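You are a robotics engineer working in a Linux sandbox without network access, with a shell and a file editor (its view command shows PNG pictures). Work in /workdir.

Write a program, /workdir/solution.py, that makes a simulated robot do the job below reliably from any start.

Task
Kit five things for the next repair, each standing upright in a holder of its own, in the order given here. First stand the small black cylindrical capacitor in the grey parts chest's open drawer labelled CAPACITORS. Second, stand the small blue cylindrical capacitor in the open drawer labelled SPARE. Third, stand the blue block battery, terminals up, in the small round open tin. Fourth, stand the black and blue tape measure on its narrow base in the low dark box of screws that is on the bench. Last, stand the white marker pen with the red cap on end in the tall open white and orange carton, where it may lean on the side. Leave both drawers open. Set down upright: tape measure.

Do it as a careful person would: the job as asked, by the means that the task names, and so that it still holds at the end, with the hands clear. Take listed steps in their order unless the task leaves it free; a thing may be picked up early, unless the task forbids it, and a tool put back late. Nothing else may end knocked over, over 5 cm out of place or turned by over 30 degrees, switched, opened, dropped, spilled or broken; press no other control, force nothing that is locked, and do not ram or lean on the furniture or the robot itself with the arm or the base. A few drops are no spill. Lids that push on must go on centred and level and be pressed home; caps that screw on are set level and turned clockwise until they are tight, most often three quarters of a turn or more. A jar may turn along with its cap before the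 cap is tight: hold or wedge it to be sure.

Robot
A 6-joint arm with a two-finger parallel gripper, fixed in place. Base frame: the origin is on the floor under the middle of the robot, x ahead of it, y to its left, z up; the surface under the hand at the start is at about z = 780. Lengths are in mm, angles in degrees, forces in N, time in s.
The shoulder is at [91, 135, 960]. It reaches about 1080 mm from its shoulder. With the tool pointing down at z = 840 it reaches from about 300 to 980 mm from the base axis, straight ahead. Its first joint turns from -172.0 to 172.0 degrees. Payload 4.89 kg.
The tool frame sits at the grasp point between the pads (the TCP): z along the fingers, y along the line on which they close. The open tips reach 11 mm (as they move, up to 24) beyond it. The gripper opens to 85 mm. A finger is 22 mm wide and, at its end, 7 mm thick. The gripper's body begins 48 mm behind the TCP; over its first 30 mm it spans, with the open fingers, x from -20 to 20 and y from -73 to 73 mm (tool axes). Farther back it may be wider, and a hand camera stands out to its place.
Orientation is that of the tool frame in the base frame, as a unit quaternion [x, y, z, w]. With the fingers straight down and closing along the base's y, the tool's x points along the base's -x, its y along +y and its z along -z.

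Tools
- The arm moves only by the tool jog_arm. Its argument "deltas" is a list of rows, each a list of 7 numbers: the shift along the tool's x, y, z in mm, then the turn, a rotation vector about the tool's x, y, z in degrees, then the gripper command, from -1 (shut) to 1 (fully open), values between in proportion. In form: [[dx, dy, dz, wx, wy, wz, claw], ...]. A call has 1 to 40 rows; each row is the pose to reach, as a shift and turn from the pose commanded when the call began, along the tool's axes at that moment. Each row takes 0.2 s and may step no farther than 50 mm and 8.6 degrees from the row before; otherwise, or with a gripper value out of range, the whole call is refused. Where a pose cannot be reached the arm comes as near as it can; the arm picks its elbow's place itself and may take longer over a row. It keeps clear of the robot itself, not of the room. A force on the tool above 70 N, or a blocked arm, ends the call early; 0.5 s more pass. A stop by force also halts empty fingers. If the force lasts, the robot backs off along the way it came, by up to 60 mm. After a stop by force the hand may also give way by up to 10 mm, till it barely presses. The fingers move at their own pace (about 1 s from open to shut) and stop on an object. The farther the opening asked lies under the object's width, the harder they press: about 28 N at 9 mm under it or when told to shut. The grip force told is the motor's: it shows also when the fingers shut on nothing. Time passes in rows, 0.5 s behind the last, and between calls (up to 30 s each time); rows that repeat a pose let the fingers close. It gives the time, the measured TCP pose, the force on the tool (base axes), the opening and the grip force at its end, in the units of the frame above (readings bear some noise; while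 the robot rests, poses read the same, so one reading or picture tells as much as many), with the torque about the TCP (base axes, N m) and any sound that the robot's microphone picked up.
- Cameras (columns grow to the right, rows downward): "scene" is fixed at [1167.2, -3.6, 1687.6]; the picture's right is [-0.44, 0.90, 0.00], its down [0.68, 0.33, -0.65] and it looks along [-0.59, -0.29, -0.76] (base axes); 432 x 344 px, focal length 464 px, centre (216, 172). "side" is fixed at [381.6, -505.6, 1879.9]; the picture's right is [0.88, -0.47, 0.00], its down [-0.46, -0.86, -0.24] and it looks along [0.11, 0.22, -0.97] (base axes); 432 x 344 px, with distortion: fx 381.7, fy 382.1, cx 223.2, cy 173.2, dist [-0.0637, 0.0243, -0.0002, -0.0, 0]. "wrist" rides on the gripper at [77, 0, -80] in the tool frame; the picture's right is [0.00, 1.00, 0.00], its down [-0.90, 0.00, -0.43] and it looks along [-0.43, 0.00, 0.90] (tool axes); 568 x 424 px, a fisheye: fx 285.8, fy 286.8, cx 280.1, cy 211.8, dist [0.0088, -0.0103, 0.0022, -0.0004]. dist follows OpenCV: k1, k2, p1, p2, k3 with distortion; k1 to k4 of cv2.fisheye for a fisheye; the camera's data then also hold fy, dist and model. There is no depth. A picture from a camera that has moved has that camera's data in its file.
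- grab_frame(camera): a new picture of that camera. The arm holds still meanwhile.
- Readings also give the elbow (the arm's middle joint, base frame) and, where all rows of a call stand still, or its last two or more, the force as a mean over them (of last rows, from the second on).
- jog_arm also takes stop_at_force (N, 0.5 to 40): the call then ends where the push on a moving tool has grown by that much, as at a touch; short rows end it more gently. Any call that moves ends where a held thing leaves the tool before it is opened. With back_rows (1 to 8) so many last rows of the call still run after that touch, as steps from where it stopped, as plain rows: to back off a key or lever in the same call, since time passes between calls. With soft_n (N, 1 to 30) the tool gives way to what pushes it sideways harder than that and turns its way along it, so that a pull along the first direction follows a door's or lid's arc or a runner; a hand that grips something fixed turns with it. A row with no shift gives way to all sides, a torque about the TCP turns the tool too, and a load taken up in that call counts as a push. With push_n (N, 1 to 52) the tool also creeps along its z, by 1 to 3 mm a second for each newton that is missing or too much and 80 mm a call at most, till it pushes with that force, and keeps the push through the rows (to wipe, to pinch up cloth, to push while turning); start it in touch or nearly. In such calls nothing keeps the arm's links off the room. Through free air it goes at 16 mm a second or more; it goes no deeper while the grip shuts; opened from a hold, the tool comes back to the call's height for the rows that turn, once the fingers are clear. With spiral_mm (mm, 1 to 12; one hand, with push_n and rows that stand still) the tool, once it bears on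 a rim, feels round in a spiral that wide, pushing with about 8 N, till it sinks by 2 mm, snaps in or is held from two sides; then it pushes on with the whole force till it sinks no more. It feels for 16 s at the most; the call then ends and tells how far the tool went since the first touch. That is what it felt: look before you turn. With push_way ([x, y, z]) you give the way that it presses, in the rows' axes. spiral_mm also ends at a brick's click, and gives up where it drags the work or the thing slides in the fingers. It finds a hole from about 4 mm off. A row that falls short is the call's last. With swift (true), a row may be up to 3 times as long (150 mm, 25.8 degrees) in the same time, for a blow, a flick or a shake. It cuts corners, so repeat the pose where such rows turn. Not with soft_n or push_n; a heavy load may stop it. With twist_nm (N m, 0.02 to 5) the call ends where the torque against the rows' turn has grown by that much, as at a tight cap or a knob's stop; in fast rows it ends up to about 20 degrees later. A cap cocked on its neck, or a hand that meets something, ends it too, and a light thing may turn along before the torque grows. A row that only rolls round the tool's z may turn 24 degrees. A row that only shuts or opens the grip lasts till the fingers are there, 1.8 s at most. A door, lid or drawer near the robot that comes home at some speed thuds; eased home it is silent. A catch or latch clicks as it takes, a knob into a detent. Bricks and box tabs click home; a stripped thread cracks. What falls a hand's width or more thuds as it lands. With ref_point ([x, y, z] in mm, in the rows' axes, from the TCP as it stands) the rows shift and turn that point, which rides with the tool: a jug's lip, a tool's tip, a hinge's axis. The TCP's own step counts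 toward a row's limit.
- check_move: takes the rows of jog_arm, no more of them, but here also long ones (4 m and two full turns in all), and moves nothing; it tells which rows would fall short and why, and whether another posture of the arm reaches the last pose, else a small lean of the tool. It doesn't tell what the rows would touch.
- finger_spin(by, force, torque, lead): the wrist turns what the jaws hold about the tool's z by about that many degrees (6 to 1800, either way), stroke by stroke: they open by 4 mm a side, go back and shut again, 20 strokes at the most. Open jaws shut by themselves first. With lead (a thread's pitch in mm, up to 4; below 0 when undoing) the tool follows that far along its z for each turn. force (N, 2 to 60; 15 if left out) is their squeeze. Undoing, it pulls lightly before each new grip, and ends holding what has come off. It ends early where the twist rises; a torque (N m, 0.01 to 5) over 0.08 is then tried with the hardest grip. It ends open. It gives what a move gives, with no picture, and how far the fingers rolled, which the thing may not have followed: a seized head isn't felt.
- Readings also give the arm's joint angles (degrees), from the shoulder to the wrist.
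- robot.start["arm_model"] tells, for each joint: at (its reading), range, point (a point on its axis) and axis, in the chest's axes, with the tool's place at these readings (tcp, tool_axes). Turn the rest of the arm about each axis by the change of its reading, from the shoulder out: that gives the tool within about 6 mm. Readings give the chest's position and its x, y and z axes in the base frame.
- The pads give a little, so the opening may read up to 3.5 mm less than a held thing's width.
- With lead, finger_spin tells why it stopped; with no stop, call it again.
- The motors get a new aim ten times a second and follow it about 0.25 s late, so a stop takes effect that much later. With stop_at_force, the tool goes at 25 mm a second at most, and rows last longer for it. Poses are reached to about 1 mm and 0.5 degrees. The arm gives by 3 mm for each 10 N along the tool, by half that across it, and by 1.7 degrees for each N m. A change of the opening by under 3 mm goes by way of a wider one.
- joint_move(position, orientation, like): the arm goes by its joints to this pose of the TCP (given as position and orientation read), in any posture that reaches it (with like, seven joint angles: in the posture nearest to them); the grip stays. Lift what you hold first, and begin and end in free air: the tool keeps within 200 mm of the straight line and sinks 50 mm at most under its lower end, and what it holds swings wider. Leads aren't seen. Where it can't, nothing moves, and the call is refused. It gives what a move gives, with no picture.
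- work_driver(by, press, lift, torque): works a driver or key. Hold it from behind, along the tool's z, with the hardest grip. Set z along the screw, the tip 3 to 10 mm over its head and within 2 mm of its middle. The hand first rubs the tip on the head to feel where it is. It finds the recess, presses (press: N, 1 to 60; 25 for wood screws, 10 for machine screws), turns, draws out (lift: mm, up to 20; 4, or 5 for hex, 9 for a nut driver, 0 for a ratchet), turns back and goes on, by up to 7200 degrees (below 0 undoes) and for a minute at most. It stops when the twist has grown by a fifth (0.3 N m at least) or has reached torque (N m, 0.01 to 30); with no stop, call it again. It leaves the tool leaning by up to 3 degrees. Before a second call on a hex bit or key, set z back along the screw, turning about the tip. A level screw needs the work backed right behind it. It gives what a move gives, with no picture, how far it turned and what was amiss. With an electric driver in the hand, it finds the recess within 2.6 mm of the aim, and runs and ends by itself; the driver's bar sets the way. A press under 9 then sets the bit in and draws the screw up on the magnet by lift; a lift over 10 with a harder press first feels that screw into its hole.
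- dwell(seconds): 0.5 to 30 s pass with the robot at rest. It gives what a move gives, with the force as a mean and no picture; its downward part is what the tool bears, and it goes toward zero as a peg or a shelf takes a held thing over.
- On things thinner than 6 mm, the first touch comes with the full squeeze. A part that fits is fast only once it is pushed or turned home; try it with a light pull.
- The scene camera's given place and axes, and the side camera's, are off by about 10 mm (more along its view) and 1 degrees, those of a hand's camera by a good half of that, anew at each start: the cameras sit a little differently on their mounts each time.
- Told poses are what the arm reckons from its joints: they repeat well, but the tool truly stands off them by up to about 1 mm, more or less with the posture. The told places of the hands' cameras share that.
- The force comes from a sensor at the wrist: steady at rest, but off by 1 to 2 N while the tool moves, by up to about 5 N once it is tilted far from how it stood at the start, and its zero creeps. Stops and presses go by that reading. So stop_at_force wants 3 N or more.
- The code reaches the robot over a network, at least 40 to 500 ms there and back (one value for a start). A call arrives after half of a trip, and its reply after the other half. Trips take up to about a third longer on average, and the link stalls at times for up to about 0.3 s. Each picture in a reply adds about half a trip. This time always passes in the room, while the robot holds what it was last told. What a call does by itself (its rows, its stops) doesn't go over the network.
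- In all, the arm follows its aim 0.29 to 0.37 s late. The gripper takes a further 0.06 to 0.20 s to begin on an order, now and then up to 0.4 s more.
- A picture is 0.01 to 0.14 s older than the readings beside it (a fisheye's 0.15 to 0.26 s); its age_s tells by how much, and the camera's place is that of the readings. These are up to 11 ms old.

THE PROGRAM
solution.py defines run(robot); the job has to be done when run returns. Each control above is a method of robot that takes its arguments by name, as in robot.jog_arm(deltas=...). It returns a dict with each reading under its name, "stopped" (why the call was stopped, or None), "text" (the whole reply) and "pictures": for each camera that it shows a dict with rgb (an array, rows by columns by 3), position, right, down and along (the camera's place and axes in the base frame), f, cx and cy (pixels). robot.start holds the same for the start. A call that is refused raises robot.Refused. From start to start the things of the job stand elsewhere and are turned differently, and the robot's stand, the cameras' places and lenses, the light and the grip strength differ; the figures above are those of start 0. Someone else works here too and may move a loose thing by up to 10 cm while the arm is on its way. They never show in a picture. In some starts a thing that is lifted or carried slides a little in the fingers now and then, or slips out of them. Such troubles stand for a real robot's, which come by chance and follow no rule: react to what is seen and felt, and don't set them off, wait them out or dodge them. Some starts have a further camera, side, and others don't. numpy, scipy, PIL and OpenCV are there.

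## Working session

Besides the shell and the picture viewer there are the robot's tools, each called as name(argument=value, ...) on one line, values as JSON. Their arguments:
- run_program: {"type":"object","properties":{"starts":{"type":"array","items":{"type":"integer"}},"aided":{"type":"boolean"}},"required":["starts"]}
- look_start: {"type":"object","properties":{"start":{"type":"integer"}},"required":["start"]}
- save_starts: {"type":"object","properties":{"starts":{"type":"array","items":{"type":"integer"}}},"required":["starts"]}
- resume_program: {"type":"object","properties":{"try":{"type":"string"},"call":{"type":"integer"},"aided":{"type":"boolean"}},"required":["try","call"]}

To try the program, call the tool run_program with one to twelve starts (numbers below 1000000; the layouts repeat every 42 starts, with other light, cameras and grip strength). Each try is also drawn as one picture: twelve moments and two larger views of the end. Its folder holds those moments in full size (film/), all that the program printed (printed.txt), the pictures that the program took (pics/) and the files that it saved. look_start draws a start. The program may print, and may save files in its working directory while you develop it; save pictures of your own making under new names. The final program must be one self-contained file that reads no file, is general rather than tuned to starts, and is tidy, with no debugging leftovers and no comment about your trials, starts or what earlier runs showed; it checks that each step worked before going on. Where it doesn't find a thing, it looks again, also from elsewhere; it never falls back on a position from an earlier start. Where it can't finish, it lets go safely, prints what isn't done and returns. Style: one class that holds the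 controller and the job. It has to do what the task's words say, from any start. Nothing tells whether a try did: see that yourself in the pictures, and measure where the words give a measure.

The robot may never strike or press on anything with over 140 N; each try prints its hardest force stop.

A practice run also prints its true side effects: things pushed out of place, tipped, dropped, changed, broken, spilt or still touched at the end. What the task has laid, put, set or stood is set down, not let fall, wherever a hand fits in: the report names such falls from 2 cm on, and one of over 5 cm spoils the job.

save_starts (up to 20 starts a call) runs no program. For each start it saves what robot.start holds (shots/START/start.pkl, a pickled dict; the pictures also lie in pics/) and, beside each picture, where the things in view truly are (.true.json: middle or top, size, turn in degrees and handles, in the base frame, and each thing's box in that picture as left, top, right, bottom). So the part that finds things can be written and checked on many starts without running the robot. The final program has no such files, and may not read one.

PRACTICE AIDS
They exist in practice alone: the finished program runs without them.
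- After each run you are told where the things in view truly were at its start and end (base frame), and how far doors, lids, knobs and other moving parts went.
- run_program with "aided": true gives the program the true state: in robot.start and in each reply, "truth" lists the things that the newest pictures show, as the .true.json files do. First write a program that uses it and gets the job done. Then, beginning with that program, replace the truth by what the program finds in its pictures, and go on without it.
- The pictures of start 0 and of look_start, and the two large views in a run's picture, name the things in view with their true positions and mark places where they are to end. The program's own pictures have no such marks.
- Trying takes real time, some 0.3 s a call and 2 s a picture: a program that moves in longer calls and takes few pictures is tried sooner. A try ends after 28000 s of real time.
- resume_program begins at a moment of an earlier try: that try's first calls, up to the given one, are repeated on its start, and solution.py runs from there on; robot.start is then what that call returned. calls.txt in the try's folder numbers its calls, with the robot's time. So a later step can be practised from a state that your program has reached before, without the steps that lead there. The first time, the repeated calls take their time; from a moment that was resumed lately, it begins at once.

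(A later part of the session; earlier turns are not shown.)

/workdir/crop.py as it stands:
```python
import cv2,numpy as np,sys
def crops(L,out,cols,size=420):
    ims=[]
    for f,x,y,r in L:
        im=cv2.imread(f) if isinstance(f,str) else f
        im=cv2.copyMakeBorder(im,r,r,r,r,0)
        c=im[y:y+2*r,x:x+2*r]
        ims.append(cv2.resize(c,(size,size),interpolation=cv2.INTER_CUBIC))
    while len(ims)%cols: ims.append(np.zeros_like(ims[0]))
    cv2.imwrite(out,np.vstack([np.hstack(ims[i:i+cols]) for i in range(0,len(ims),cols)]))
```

View /workdir/v/a.png

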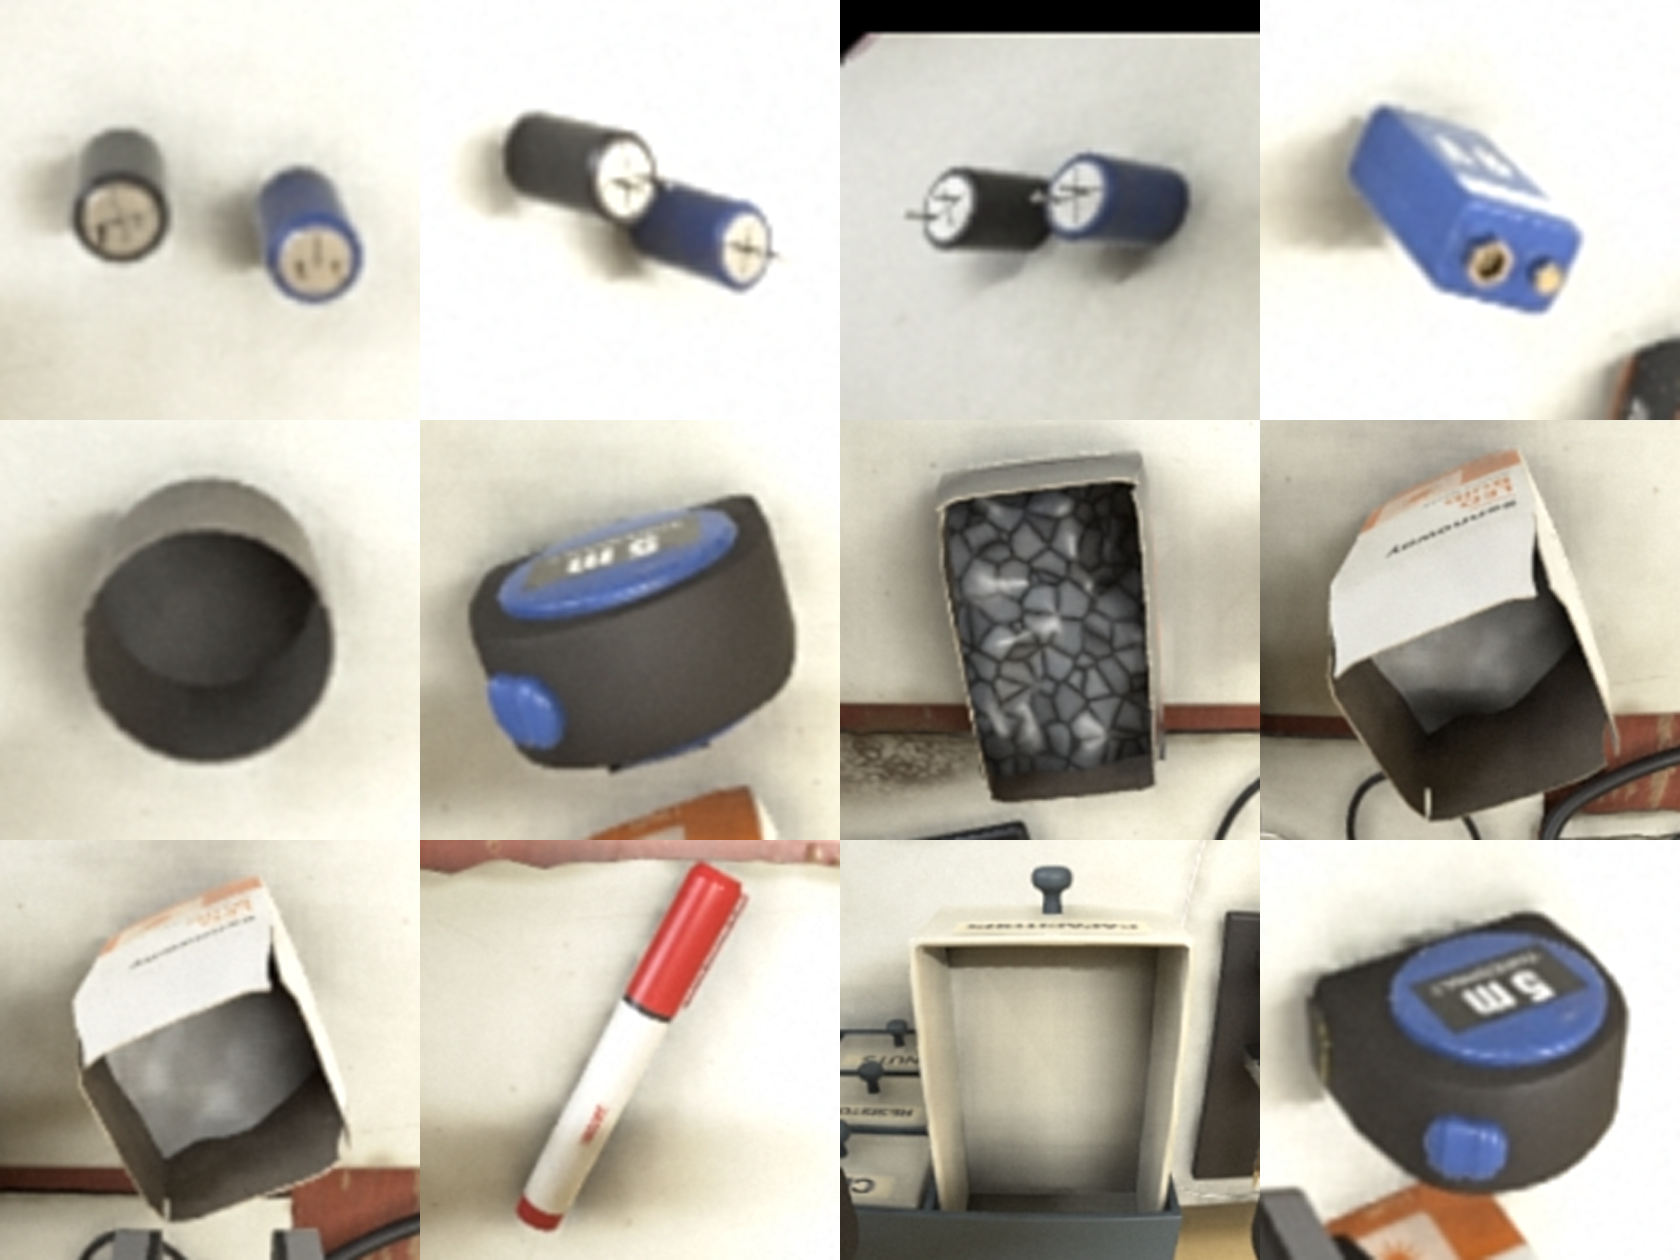

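```bash
cd /workdir; cat > cal0.py <<'E'
import pickle,numpy as np,cv2,time,sys
from scipy.spatial.transform import Rotation as R
from scipy.optimize import least_squares
np.set_printoptions(suppress=True,precision=2,linewidth=160)
L=pickle.load(open('runs/003_start0/log.pkl','rb'))
m=L[0]['arm_model']
def fk(q):
    T=np.eye(4)
    for a,p,ax,qq in zip(m['at'],m['point'],m['axis'],q):
        ax=np.array(ax)
        if not ax.any(): continue
        Rm=R.from_rotvec(np.radians(qq-a)*ax/np.linalg.norm(ax)).as_matrix()
        S=np.eye(4);S[:3,:3]=Rm;S[:3,3]=p-Rm@p;T=T@S
    return T[:3,:3]@m['tcp']+T[:3,3]+[0,0,960],T[:3,:3]@np.array(m['tool_axes']).T
for r in L:
    w=r['pictures']['wrist'];Rt=R.from_quat(r['orientation']).as_matrix()
    Rc=np.array([w['right'],w['down'],w['along']]).T
    p,Rf=fk(r['joint angles'])
    print(np.array(r['position']),Rt.T@(w['position']-r['position']),R.from_matrix(Rt.T@Rc).as_euler('xyz',degrees=True),p-r['position'],R.from_matrix(Rt.T@Rf).as_rotvec(degrees=True),w['age_s'],r['opening'])
E
python3 cal0.py
```

```text
[ 591.8   16.1 1179.3] [ 76.7    0.24 -79.4 ] [-25.57   0.05  89.97] [-0.16  0.52 -0.15] [-0.12  0.    0.01] 0.214 85.2
[ 657.7  -21.4 1099.5] [ 77.     0.22 -79.64] [-25.46   0.04  89.94] [-0.46 -0.4  -0.77] [ 0.07  0.21 -0.02] 0.216 85.2
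[ 480.7 -197.4 1099.8] [ 77.07   0.64 -79.46] [-25.57   0.03  89.94] [0.33 0.21 0.77] [-0.01 -0.1  -0.12] 0.221 85.2
[ 339.3 -340.  1100.2] [ 77.15   0.73 -79.36] [-25.52  -0.02  90.05] [-0.23  0.01 -0.03] [ 0.02 -0.01  0.13] 0.193 85.2
[ 510.2 -226.8 1050.4] [ 76.98   0.31 -79.32] [-25.51   0.04  90.05] [0.34 0.33 0.05] [-0.08 -0.03  0.02] 0.22 85.2
[ 508.9 -226.5 1049.9] [ 77.32   0.37 -79.28] [-25.51  -0.04  89.95] [-0.25 -0.68 -0.64] [ 0.16 -0.04  0.03] 0.198 85.2
[ 679.7 -451.2 1029.1] [ 77.01   0.21 -79.22] [-25.47   0.07  89.96] [ 0.32  0.11 -0.19] [-0.04  0.04 -0.02] 0.202 85.2
[ 750.9 -524.  1029.9] [ 77.05   0.22 -79.07] [-25.57   0.03  89.98] [ 0.22  0.23 -0.25] [ 0.04 -0.03 -0.02] 0.212 85.2
[ 543.7 -587.  1030.4] [ 76.81   0.58 -79.56] [-25.48  -0.    89.96] [ 0.3   0.09 -0.21] [-0.02  0.03 -0.02] 0.194 85.2
[ 619.  -661.4 1029. ] [ 76.96   0.58 -79.88] [-25.58   0.1   89.94] [0.44 0.41 0.33] [-0.08 -0.01 -0.12] 0.219 85.2
[ 434.4 -209.2  935.9] [ 77.15   0.18 -79.7 ] [-25.5   -0.    89.93] [ 0.13 -0.14  0.28] [-0.    0.   -0.02] 0.215 85.2
[ 460.4 -191.7  935.5] [ 76.9    0.39 -79.21] [-25.54   0.09  89.96] [ 0.06 -0.27  0.36] [-0.   -0.01  0.02] 0.203 85.2
[ 452.5 -318.1  934.7] [ 77.15   0.82 -79.56] [-25.56   0.1   89.95] [-0.24  0.38 -0.26] [-0.08  0.09 -0.02] 0.201 85.2
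[ 356.5 -383.   935.6] [ 77.15   0.4  -79.46] [-25.58   0.09  89.94] [-0.07  0.52  0.  ] [-0.09 -0.01 -0.02] 0.198 85.2
[ 584.3 -123.1  935.4] [ 77.23   0.11 -79.42] [-25.55   0.16  89.93] [-0.19  0.26  0.04] [-0.12  0.04 -0.02] 0.191 85.2
[ 592.5 -310.5  934.2] [ 77.22   0.04 -79.46] [-25.56   0.07  89.94] [-0.03  0.02  0.04] [-0.04 -0.   -0.12] 0.207 85.2
[676.7  25.9 935.4] [ 76.98   0.57 -79.37] [-25.53   0.08  90.01] [ 0.55 -0.87 -0.02] [ 0.01 -0.05  0.08] 0.22 85.2
[ 663.8 -179.1  935.7] [ 76.59   0.54 -79.3 ] [-25.57   0.03  89.97] [ 0.45 -0.22  0.83] [-0.03 -0.09  0.02] 0.206 85.2
[ 664.8 -178.5  984.8] [ 76.87   0.24 -79.56] [-25.5    0.1   89.93] [-0.25 -0.25 -0.55] [ 0.02  0.11 -0.02] 0.194 42.8
[ 665.3 -179.6  984.8] [ 77.08   0.31 -79.46] [-25.49   0.1   89.95] [-0.45 -0.54 -0.81] [ 0.01  0.11 -0.02] 0.207 16.8
[ 665.3 -179.6  984.8] [ 77.08   0.31 -79.46] [-25.49   0.1   89.95] [-0.25 -0.17 -0.81] [-0.08  0.14 -0.02] 0.192 0.0
```

```bash
cd /workdir; cat > geo.py <<'E'
import pickle,numpy as np,cv2,time,sys
from scipy.spatial.transform import Rotation as R
from scipy.optimize import least_squares
np.set_printoptions(suppress=True,precision=2,linewidth=160)
def cam_rays(p,uv):
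    x=(np.asarray(uv,float)-[p['cx'],p['cy']])/[p['f'],p['fy']]
    rd=np.linalg.norm(x,axis=-1,keepdims=True)+1e-12;t=rd.copy();k=p['dist']
    for _ in range(6): t=rd/(1+k[0]*t**2+k[1]*t**4+k[2]*t**6+k[3]*t**8)
    return np.concatenate([x/rd*np.sin(t),np.cos(t)],-1)
def axes(p):
    A=np.array([p['right'],p['down'],p['along']]).T
    u,_,v=np.linalg.svd(A);return u@v
def project(p,C,A,P):
    q=(np.asarray(P,float)-C)@A;r=np.hypot(q[...,0],q[...,1])+1e-9;t=np.arctan2(r,q[...,2]);k=p['dist']
    s=t*(1+k[0]*t**2+k[1]*t**4+k[2]*t**6+k[3]*t**8)/r
    return np.stack([p['cx']+p['f']*s*q[...,0],p['cy']+p['fy']*s*q[...,1]],-1)
def feats(p):
    g=cv2.cvtColor(p['rgb'],cv2.COLOR_RGB2GRAY)
    m=np.full(g.shape,255,np.uint8);m[255:,:200]=0;m[255:,370:]=0;m[385:]=0
    kp,de=cv2.SIFT_create(contrastThreshold=0.02).detectAndCompute(g,m)
    return cam_rays(p,np.array([k.pt for k in kp])),de
def calib(P,verbose=True):
    F=[feats(p) for p in P];A=np.array([axes(p) for p in P]);C=np.array([p['position'] for p in P])
    I,J,D1,D2=[],[],[],[]
    bf=cv2.BFMatcher()
    for i in range(len(P)):
        for j in range(i):
            if np.linalg.norm(C[i]-C[j])<30: continue
            for a,b in bf.knnMatch(F[i][1],F[j][1],k=2):
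                if a.distance<0.75*b.distance:
                    I.append(i);J.append(j);D1.append(F[i][0][a.queryIdx]);D2.append(F[j][0][a.trainIdx])
    I,J,D1,D2=map(np.array,(I,J,D1,D2))
    n=len(P)
    def poses(x):
        v=x[6:].reshape(n,6)
        return C+A@x[:3]+v[:,:3],A@R.from_rotvec(x[3:6],degrees=True).as_matrix()@R.from_rotvec(v[:,3:],degrees=True).as_matrix()
    def epi(x):
        c,a=poses(x);d1=np.einsum('nij,nj->ni',a[I],D1);d2=np.einsum('nij,nj->ni',a[J],D2)
        b=c[J]-c[I];b/=np.linalg.norm(b,axis=1,keepdims=True)
        n1=np.cross(b,d1);n2=np.cross(b,d2)
        return 286*(n1*d2).sum(1)/np.sqrt((n1**2).sum(1)+(n2**2).sum(1))
    sig=np.r_[[7]*3,[.7]*3,np.tile([.5]*3+[.17]*3,n)]
    x=np.zeros(6+6*n)
    for s in (4,2,1,.6,.4,.4):
        e=epi(x);w=1/np.sqrt(1+(e/s)**2)*(abs(e)<5*s)/max(s,.5)
        Jm=np.array([(epi(x+1e-3*np.eye(len(x))[k])-e)/1e-3 for k in range(len(x))]).T*w[:,None]
        H=Jm.T@Jm+np.diag(1/sig**2);x=x-np.linalg.solve(H,Jm.T@(e*w)+x/sig**2)
    e=epi(x);ok=abs(e)<1
    c,a=poses(x);d1=np.einsum('nij,nj->ni',a[I],D1);d2=np.einsum('nij,nj->ni',a[J],D2);b=c[J]-c[I]
    nn=np.cross(d1,d2);t=(np.cross(b,d2)*nn).sum(1)/(nn**2).sum(1);X=c[I]+t[:,None]*d1
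    z=X[ok&(np.linalg.norm(nn,axis=1)>.2),2];z=z[abs(z-782)<8]
    if verbose: print(len(e),ok.sum(),np.median(abs(e[ok])).round(2),x[:6],np.sqrt(np.diag(np.linalg.inv(H)))[:6],'z',np.percentile(z,[10,25,50,75]),x[6:].reshape(n,6).std(0))
    return x,c,a
if __name__=='__main__':
    L=pickle.load(open('runs/003_start0/log.pkl','rb'))
    P=[r['pictures']['wrist'] for r in L]
    for sel in (P[:6],P[:10],P[:19]):
        t=time.time();x,c,a=calib(sel);print(time.time()-t)
    pickle.dump((x,c,a),open('cal3.pkl','wb'))
E
python3 geo.py
```

```text
918 447 0.19 [ 0.16  3.32  1.36  0.09 -0.6  -0.  ] [0.42 3.05 6.3  0.12 0.1  0.12] z [781.98 783.41 785.46 788.1 ] [0.09 0.03 0.1  0.05 0.04 0.06]
0.4177238941192627
1976 747 0.2 [-0.02  3.06  1.6   0.13 -0.56 -0.04] [0.39 3.01 6.26 0.09 0.08 0.08] z [781.17 783.87 787.07 788.64] [0.22 0.13 0.11 0.07 0.04 0.06]
0.725306510925293
5917 2089 0.22 [-0.02  2.34  1.9   0.06 -0.54  0.01] [0.37 2.97 6.2  0.06 0.06 0.06] z [780.98 784.08 787.1  788.25] [0.25 0.2  0.25 0.07 0.05 0.08]
1.7707297801971436
```

```bash
cd /workdir; python3 -c "
from crop import *
crops([('shots/2/pics/000_scene.png',205,45,55),('shots/7/pics/000_scene.png',175,65,60),('shots/9/pics/000_scene.png',325,60,65),('shots/5/pics/000_scene.png',380,95,65),('runs/003_start0/film/'+sorted(__import__('os').listdir('runs/003_start0/film'))[8],280,170,90),('runs/003_start0/film/'+sorted(__import__('os').listdir('runs/003_start0/film'))[4],90,50,80)],'v/a.png',3,550)"; ls runs/003_start0/film; file runs/003_start0/film/* | head -3
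```

```text
00_0s.png
01_6s.png
02_6s.png
03_13s.png
04_20s.png
05_20s.png
06_25s.png
07_25s.png
08_32s.png
09_39s.png
10_39s.png
11_44s.pngbash: file: command not found
```

View /workdir/v/a.png

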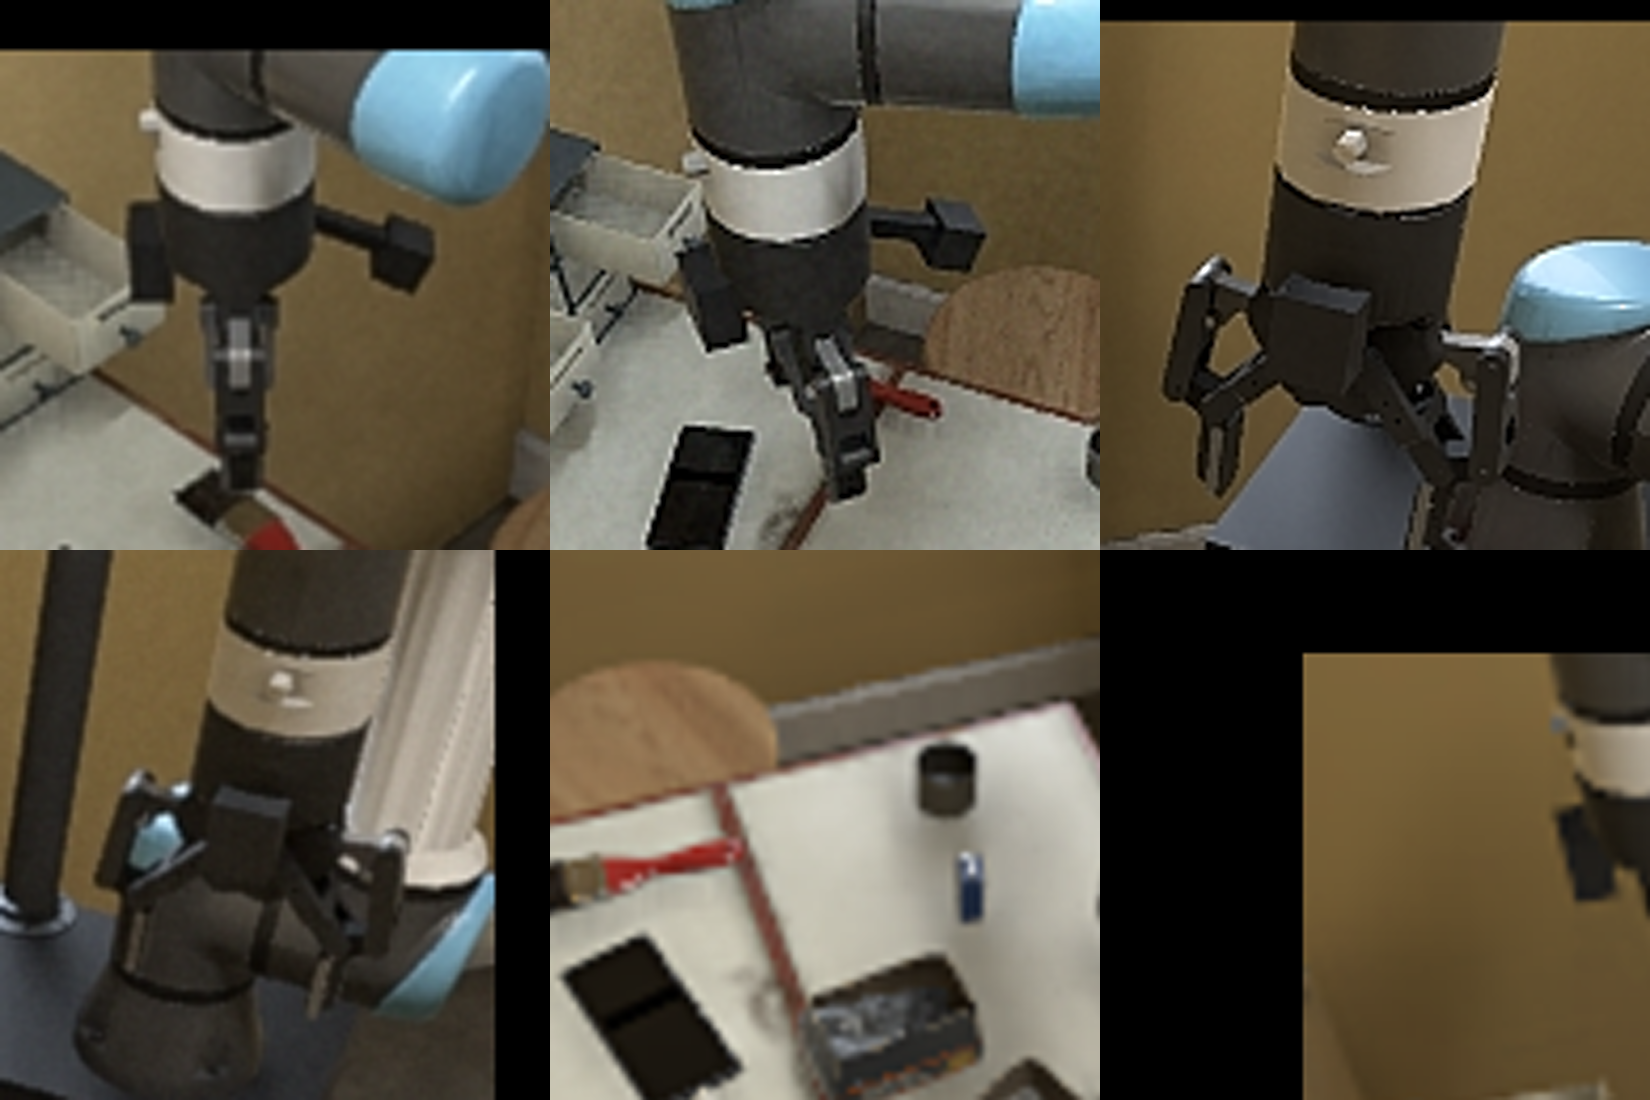

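```bash
cd /workdir; mkdir -p src; cat > src/aided1.py <<'E'
import math, pickle, time
import cv2
import numpy as np
from scipy.spatial.transform import Rotation

np.set_printoptions(suppress=True, precision=1, linewidth=170)
UP = np.array([0.0, 0.0, 1.0])
SIZE = {'black capacitor': (16, 16, 36), 'blue capacitor': (16, 16, 36), 'battery': (26, 18, 48), 'tin': (48, 48, 38),
        'tape measure': (72, 32, 67), 'screw box': (112, 72, 52), 'marker': (135, 20, 18), 'carton': (62, 62, 118)}
ROUND = ('black capacitor', 'blue capacitor', 'tin')


def heading(deg):
    return np.array([math.cos(math.radians(deg)), math.sin(math.radians(deg)), 0.0])


def wrap(deg, period=360.0):
    return (deg + period / 2) % period - period / 2


class Job:
    def __init__(self, robot):
        self.robot = robot
        self.now = robot.start
        self.pose = np.array([*robot.start['position'], 0, 0, 0.0])
        self.grip = 85.0
        self.table = 780.0
        self.things = {}
        self.log = []
        self.last = {}
        m = robot.start['arm_model']
        keep = [i for i, a in enumerate(m['axis']) if np.any(a)]
        self.arm = {k: np.array(m[k], float)[keep] for k in ('at', 'range', 'point', 'axis')}
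        self.arm.update(tcp=np.array(m['tcp']), tool=np.array(m['tool_axes']).T, chest=np.array(robot.start['chest position']))
        self.note(robot.start)

    @staticmethod
    def axes(pose):
        return Rotation.from_euler('ZYX', [pose[3], 180 - pose[4], pose[5]], degrees=True).as_matrix()

    def rows(self, poses, opening):
        A = self.axes(self.pose)
        return [[float(v) for v in (*(A.T @ (p[:3] - self.pose[:3])), *Rotation.from_matrix(A.T @ self.axes(p)).as_rotvec(degrees=True), opening / 42.5 - 1)] for p in poses]

    def measured(self):
        A = Rotation.from_quat(self.now['orientation'])
        d = Rotation.from_matrix(self.axes([0, 0, 0, self.pose[3], 0, 0])).inv() * A
        e = d.as_euler('ZYX', degrees=True)
        return np.array([*self.now['position'], self.pose[3] - e[0], -e[1], e[2]])

    def send(self, poses, **kw):
        for i in range(0, len(poses), 40):
            part = poses[i:i + 40]
            self.now = self.robot.jog_arm(deltas=self.rows(part, self.grip), **kw)
            self.pose = np.array(part[-1], float)
            err = self.measured() - self.pose
            print('  jog t%.1f' % self.now['time_s'], self.pose, 'err', err, 'F', self.now['ft_force'], 'w', self.now['opening'], self.now['grasp_force'], self.now['stopped'] or '', [l for l in self.now['text'].split('\n') if 'sound' in l or 'hear' in l] or '')
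            self.note(self.now)
            if self.now['stopped'] or np.linalg.norm(err[:3]) > 5:
                print(self.now['text'])
                self.pose = self.measured()
                return False
        return True

    def move(self, goal, pace=1.0, rest=1, **kw):
        goal = np.array(goal, float)
        d = goal - self.pose
        span = max(np.linalg.norm(d[:3]) / 45, np.linalg.norm(d[3:]) / 7.5) / pace
        n = max(1, math.ceil(span))
        steps = np.array([1.0]) if span < 0.3 else np.r_[0.3, 0.7, np.ones(max(n - 2, 0)), 0.7, 0.3]
        s = np.r_[np.cumsum(steps) / steps.sum(), np.ones(rest)]
        return self.send([self.pose + k * d for k in s], **kw)

    def creep(self, z, step, force):
        n = max(1, math.ceil(abs(z - self.pose[2]) / step))
        poses = [np.r_[self.pose[:2], h, self.pose[3:]] for h in np.linspace(self.pose[2], z, n + 1)[1:]]
        return not self.send(poses, stop_at_force=force)

    def set_grip(self, opening):
        self.grip = opening
        self.send([self.pose] * 3)
        return self.now['opening']

    def joints(self, pose):
        arm = self.arm
        q = arm['at'].copy()
        q[0] = math.degrees(math.atan2(pose[1], pose[0] - 60)) - 15
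        q[5] = q[0] - pose[3]
        want = self.axes(pose)
        for _ in range(25):
            A, t, points, axes = np.eye(3), arm['chest'], [], []
            for p, a, turn in zip(arm['point'], arm['axis'], np.radians(q - arm['at'])):
                points.append(A @ p + t)
                axes.append(A @ a)
                S = cv2.Rodrigues(a * turn)[0]
                t, A = A @ (p - S @ p) + t, A @ S
            tcp = A @ arm['tcp'] + t
            err = np.r_[pose[:3] - tcp, 300 * cv2.Rodrigues(want @ (A @ arm['tool']).T)[0].ravel()]
            if np.linalg.norm(err) < 0.5:
                ok = np.all((q > arm['range'][:, 0] + 10) & (q < arm['range'][:, 1] - 8))
                return np.array(points) if ok else None
            J = np.hstack([np.cross(axes, tcp - np.array(points)), 300 * np.array(axes)]).T
            dq = np.degrees(np.linalg.solve(J.T @ J + 25 * np.eye(6), J.T @ err))
            q += dq * min(1, 25 / np.abs(dq).max())
        return None

    @staticmethod
    def tip(opening):
        return math.sqrt(57.5 ** 2 - (opening / 2 - 5.7) ** 2) - 33

    def hand(self, opening):
        w, t = opening / 2, self.tip(opening)
        out = 55 + 7 * opening / 85
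        back = -63 - 24 * opening / 85
        prof = [(w, t, 11), (w + 7.5, t, 11), (w + 11, t - 18, 11), (w + 15, t - 36, 13), (w + 31, t - 47, 15), (out + 7, back, 20), (out + 7, back - 10, 20)]
        pts = []
        for a, b in zip(prof, prof[1:]):
            for y, z, x in np.linspace(a, b, 4):
                pts += [(i * x, j * y, z) for i in (-1, 0, 1) for j in (-1, 1)]
        pts += [(i * 20, j, -60) for i in (-1, 1) for j in (-30, -15, 0, 15, 30)]
        for z in range(-85, -290, -20):
            pts += [(40 * math.cos(a), 42 * math.sin(a), z) for a in np.arange(12) * math.pi / 6]
        pts += [(x, y, z) for x in (-56, -38) for y in (-18, 0, 18) for z in (-58, -85, -112)]
        pts += [(x, y, z) for x in (58, 80, 104) for y in (-18, 0, 18) for z in (-68, -90, -115)]
        return np.array(pts, float)

    def gap(self, pts, skip=()):
        best = 99.0
        for name, (x, y, yaw) in self.things.items():
            if name in skip:
                continue
            a, b, h = SIZE[name]
            d = pts - [x, y, self.table + h]
            if name in ROUND:
                side = np.hypot(d[:, 0], d[:, 1]) - a / 2
            else:
                p, q = np.abs(d @ heading(yaw)) - a / 2, np.abs(d @ heading(yaw + 90)) - b / 2
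                side = np.hypot(np.maximum(p, 0), np.maximum(q, 0)) + np.minimum(np.maximum(p, q), 0)
            best = min(best, np.maximum(side, d[:, 2]).min())
        return best

    def choose(self, options, opening, skip, rise):
        hand = self.hand(opening)
        scored = []
        for pose, cost in options:
            g = self.gap(hand @ self.axes(pose).T + pose[:3], skip)
            scored.append((min(g, 14) - cost, g, pose))
        for s, g, pose in sorted(scored, key=lambda e: -e[0]):
            high = np.r_[pose[:2], rise, pose[3:]]
            links = self.joints(pose)
            if links is None or self.joints(high) is None:
                continue
            if self.gap(np.vstack([np.linspace(links[3], links[4], 4), np.linspace(links[4], links[5], 3)])) < 65:
                continue
            way = list(np.linspace(self.pose, high, 6)[1:]) + [pose]
            r = self.robot.check_move(deltas=self.rows(way, self.grip))
            if r.get('would fall short') not in (None, 'none'):
                print('   check', pose, r['text'])
                continue
            print(' choose', pose, 'gap', round(g, 1), r['text'])
            return pose
        raise RuntimeError('no way')

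    def yaws(self, at, step, phase=0.0):
        b = math.degrees(math.atan2(at[1], at[0] - 60))
        y = wrap(phase - b, step) + b + step * np.arange(-40, 41)
        return [(v, abs(v - b) / 45) for v in y if -180 < v - b < 150]

    # dev
    def note(self, r):
        T = r['truth']
        T = T['things'] if isinstance(T, dict) else T
        names = {'block battery': 'battery', 'small tin': 'tin', 'tape measure': 'tape measure', 'box of wood screws': 'screw box', 'marker pen': 'marker', 'light bulb box': 'carton'}
        caps = ['black capacitor', 'blue capacitor']
        if not hasattr(self, 'true'):
            self.true = {}; self.drawers = {}
        for x in T:
            if x['name'] in ('capacitors drawer', 'spare drawer') and 'top' in x:
                self.drawers[x['name']] = np.array(x['top'])
            n = caps.pop(0) if x['name'] == 'capacitor' and caps else names.get(x['name'])
            if n:
                s = (x['centre'], x['yaw'], x['tilt'])
                if self.last.get(n) != s and n in self.last:
                    A = self.axes(self.pose)
                    print('      TRUE', n, s, 'in tool', A.T @ (np.array(x['centre']) - self.pose[:3]))
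                self.last[n] = s
                self.true[n] = x

    def look(self, tag):
        r = self.robot.grab_frame(camera='wrist')
        self.note(r)
        p = dict(r['pictures']['wrist'])
        p['rgb'] = cv2.imencode('.png', p['rgb'])[1]
        self.log.append(dict(tag=tag, pic=p, pose=self.pose.copy(), opening=self.now['opening'], true=dict(self.true), drawers=dict(self.drawers), t=self.now['time_s']))
        old = self.things
        self.things = {n: np.array([*x['centre'][:2], x['yaw']]) for n, x in self.true.items() if x['foot_top_z'][0] < 795}
        return old

    def survey(self):
        U, V = heading(45), heading(-45)
        edge = self.drawers['capacitors drawer'] @ V - 545
        cu = (self.drawers['capacitors drawer'] + self.drawers['spare drawer']) @ U / 2
        self.look('start')
        for u, v, z, yaw, tilt, roll in [(560, 170, 1060, -20, -10, 0), (400, 230, 1040, -75, -25, 0), (300, 150, 1060, -45, 10, 18), (180, 230, 1050, -5, -25, 0), (60, 170, 1060, -85, -10, -15), (-60, 200, 1040, -45, -20, 0)]:
            self.move([*(u * U + (edge + v) * V)[:2], z, -45 + (yaw + 45), tilt, roll], rest=2)
            self.look('survey')
        for u, v, z, yaw, tilt in [(-70, 410, 1040, -45, 10), (70, 440, 1050, -45, 5)]:
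            self.move([*((cu + u) * U + (edge + v) * V)[:2], z, yaw, tilt, 0], rest=2)
            self.look('chest')

    def pick(self, name, options, opening, high=945):
        for attempt in range(4):
            self.move([*self.pose[:2], max(self.pose[2], high), *self.pose[3:]], rest=0)
            before = self.things[name].copy()
            pose = self.choose(options(self.things[name]), opening, [name], high)
            self.grip = opening
            self.move([*pose[:2], max(self.pose[2], high), *pose[3:]], rest=0)
            self.move([*pose[:2], high, *pose[3:]], rest=2)
            self.look('hover ' + name)
            if np.linalg.norm(self.things[name][:2] - before[:2]) > 3:
                print('MOVED', name, before, self.things[name])
                continue
            self.move([*pose[:2], pose[2] + 50, *pose[3:]], rest=2)
            self.look('near ' + name)
            if np.linalg.norm(self.things[name][:2] - before[:2]) > 3:
                print('MOVED LATE', name, before, self.things[name])
                continue
            if self.creep(pose[2], 5, 8):
                print('TOUCH on the way down')
            w = self.set_grip(0)
            self.look('gripped ' + name)
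            self.move([*pose[:2], pose[2] + 30, *pose[3:]], pace=0.3, rest=0)
            self.move([*pose[:2], 1000, *pose[3:]], pace=0.6)
            self.look('lifted ' + name)
            if self.now['opening'] < 8:
                raise RuntimeError('LOST ' + name)
            return pose
        raise RuntimeError('no pick')

    def place(self, name, holder, options, width, high=1000):
        for attempt in range(4):
            before = self.things[holder].copy() if holder in self.things else None
            pose = self.choose(options(before), width + 12, [name, holder], high)
            self.move([*pose[:2], high, *pose[3:]], pace=0.6, rest=2)
            self.look('over ' + name)
            if self.now['opening'] < 8:
                raise RuntimeError('LOST ' + name)
            if before is not None and np.linalg.norm(self.things[holder][:2] - before[:2]) > 3:
                print('MOVED', holder, before, self.things[holder])
                continue
            self.move([*pose[:2], pose[2] + 62, *pose[3:]], pace=0.5, rest=2) if name != 'marker' else None
            self.look('above ' + name)
            hit = self.creep(pose[2] + 12, 5, 5) or self.creep(pose[2] - 6, 1.2, 4)
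            print('PLACE', name, hit, self.pose[2] - pose[2])
            self.look('down ' + name)
            self.set_grip(width + 12)
            self.look('released ' + name)
            self.move([*pose[:2], self.pose[2] + 45, *pose[3:]], pace=0.3, rest=0)
            self.move([*pose[:2], high, *pose[3:]], pace=0.6, rest=2)
            self.look('left ' + name)
            return

    def run(self):
        self.survey()
        T = self.table
        for name, dr in (('black capacitor', 'capacitors drawer'), ('blue capacitor', 'spare drawer')):
            spot = self.drawers[dr] - 8 * heading(-45)
            tilt = next(t for t in (0, 5, 10, 15, 20, 25) if self.joints(np.array([*spot[:2], 995, -45, t, 0])) is not None)
            A = self.axes([0, 0, 0, 0, tilt, 0])
            def at(c, z, yaw, tilt, w):
                p = np.array([c[0], c[1], z, yaw, tilt, 0.0])
                p[:3] -= self.axes(p)[:, 2] * (self.tip(w) - 9)
                return p
            self.pick(name, lambda t: [(at(t, T + 17, y, tilt, 16), c) for y, c in self.yaws(t, 10)], 36)
            self.place(name, dr, lambda t: [(at(spot, 917, -45, tilt, 16), 0)], 16, 995)
        self.pick('battery', lambda t: [(at(t, T + 31 + 9, y, 0, 18), c) for y, c in self.yaws(t, 180, t[2])], 38)
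        self.place('battery', 'tin', lambda t: [(at(t, T + 35 + 9, y, 0, 18), c) for y, c in self.yaws(t, 10)], 18 - 6)
        self.pick('tape measure', lambda t: [(at(t, T + 40 + 9, y, 0, 32), c) for y, c in self.yaws(t, 180, t[2])], 54)
        self.place('tape measure', 'screw box', lambda t: [(at(t, T + 46 + 9, y, 0, 32), c) for y, c in self.yaws(t, 180, t[2])], 32)
        def marker(t):
            out = []
            for y, c in self.yaws(t, 180, t[2]):
                for a in (45, 35, 25):
                    p = np.array([*(t[:2] + 47 * heading(y)[:2]), 0, y, -a, 0])
                    A = self.axes(p)
                    s = math.sin(math.radians(a))
                    p[:3] = [p[0], p[1], T + 2 + 11 * s] - A[:, 2] * self.tip(18)
                    out.append((p, c + (45 - a) / 10))
            return out
        pose = self.pick('marker', marker, 40, 960)
        A = self.axes(pose)
        t = self.log[-2]['true']['marker']['centre']
        foot = A.T @ (np.array(t) - 67.5 * heading(pose[3]) - pose[:3])
        print('foot', foot)
        self.move([*self.pose[:2], 1060, *self.pose[3:]], pace=0.6, rest=0)
        def stand(t):
            out = []
            for y, c in self.yaws(t, 45, t[2]):
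                p = np.array([0, 0, 0, y, 90 + pose[4], 0])
                p[:3] = np.array([t[0], t[1], T + 3]) - self.axes(p) @ foot
                out.append((p, c))
            return out
        self.place('marker', 'carton', stand, 18, 1060)
        self.move([*self.pose[:2], 1060, self.pose[3], 0, 0], rest=2)
        self.look('end')


def run(robot):
    job = Job(robot)
    try:
        job.run()
    except RuntimeError as e:
        print('FAILED', e)
        job.move([*job.pose[:2], 1050, job.pose[3], 0, 0], rest=2)
        job.look('failed')
    finally:
        pickle.dump(job.log, open('log.pkl', 'wb'))
E
python3 - <<'E'
import sys; sys.path.insert(0,'/workdir/src')
import pickle,numpy as np,types
from aided1 import *
s=pickle.load(open('/workdir/shots/0/start.pkl','rb')); s['truth']=[]
j=Job(types.SimpleNamespace(start=s))
print(Job.axes([0,0,0,0,0,0]).round(2), Job.axes([0,0,0,0,30,0]).round(2),Job.axes([0,0,0,30,0,0]).round(2))
for p in ([0,0,0,-45,20,5],[0,0,0,100,-45,-10]):
    j.pose=np.array(p,float)+[0,0,0,3,1,1]; j.now=dict(position=[0,0,0],orientation=Rotation.from_matrix(Job.axes(p)).as_quat()); print(j.measured())
for t in (0,5,10,15,20,25): print(t,[j.joints(np.array([*d,995,-45,t,0])) is not None for d in ((594,-778),(799,-572),(764,-537),(658,-572))])
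print(j.joints(np.array([591.8,16.1,1179.3,0,0,0])), [j.tip(w) for w in (0,16,32,85)])
E
cp src/aided1.py solution.py
```

```text
[[-1.  0.  0.]
 [ 0.  1.  0.]
 [-0.  0. -1.]] [[-0.9  0.   0.5]
 [ 0.   1.   0. ]
 [-0.5  0.  -0.9]] [[-0.9 -0.5  0. ]
 [-0.5  0.9  0. ]
 [-0.   0.  -1. ]]
[  0.   0.   0. -45.  20.   5.]
[  0.   0.   0. 100. -45. -10.]
0 [False, False, False, True]
5 [False, False, True, True]
10 [False, False, True, True]
15 [True, True, True, True]
20 [True, True, True, True]
25 [True, True, True, True]
[[  59.8   -0.3  959.9]
 [  90.4  134.2  959.9]
 [  85.6    1.  1384.2]
 [ 466.1  -85.6 1421.3]
 [ 494.2   38.2 1421.3]
 [ 591.7   16.1 1321.3]] [24.216780755299403, 24.45398158526526, 23.569956690808944, 11.181557238286658]
```

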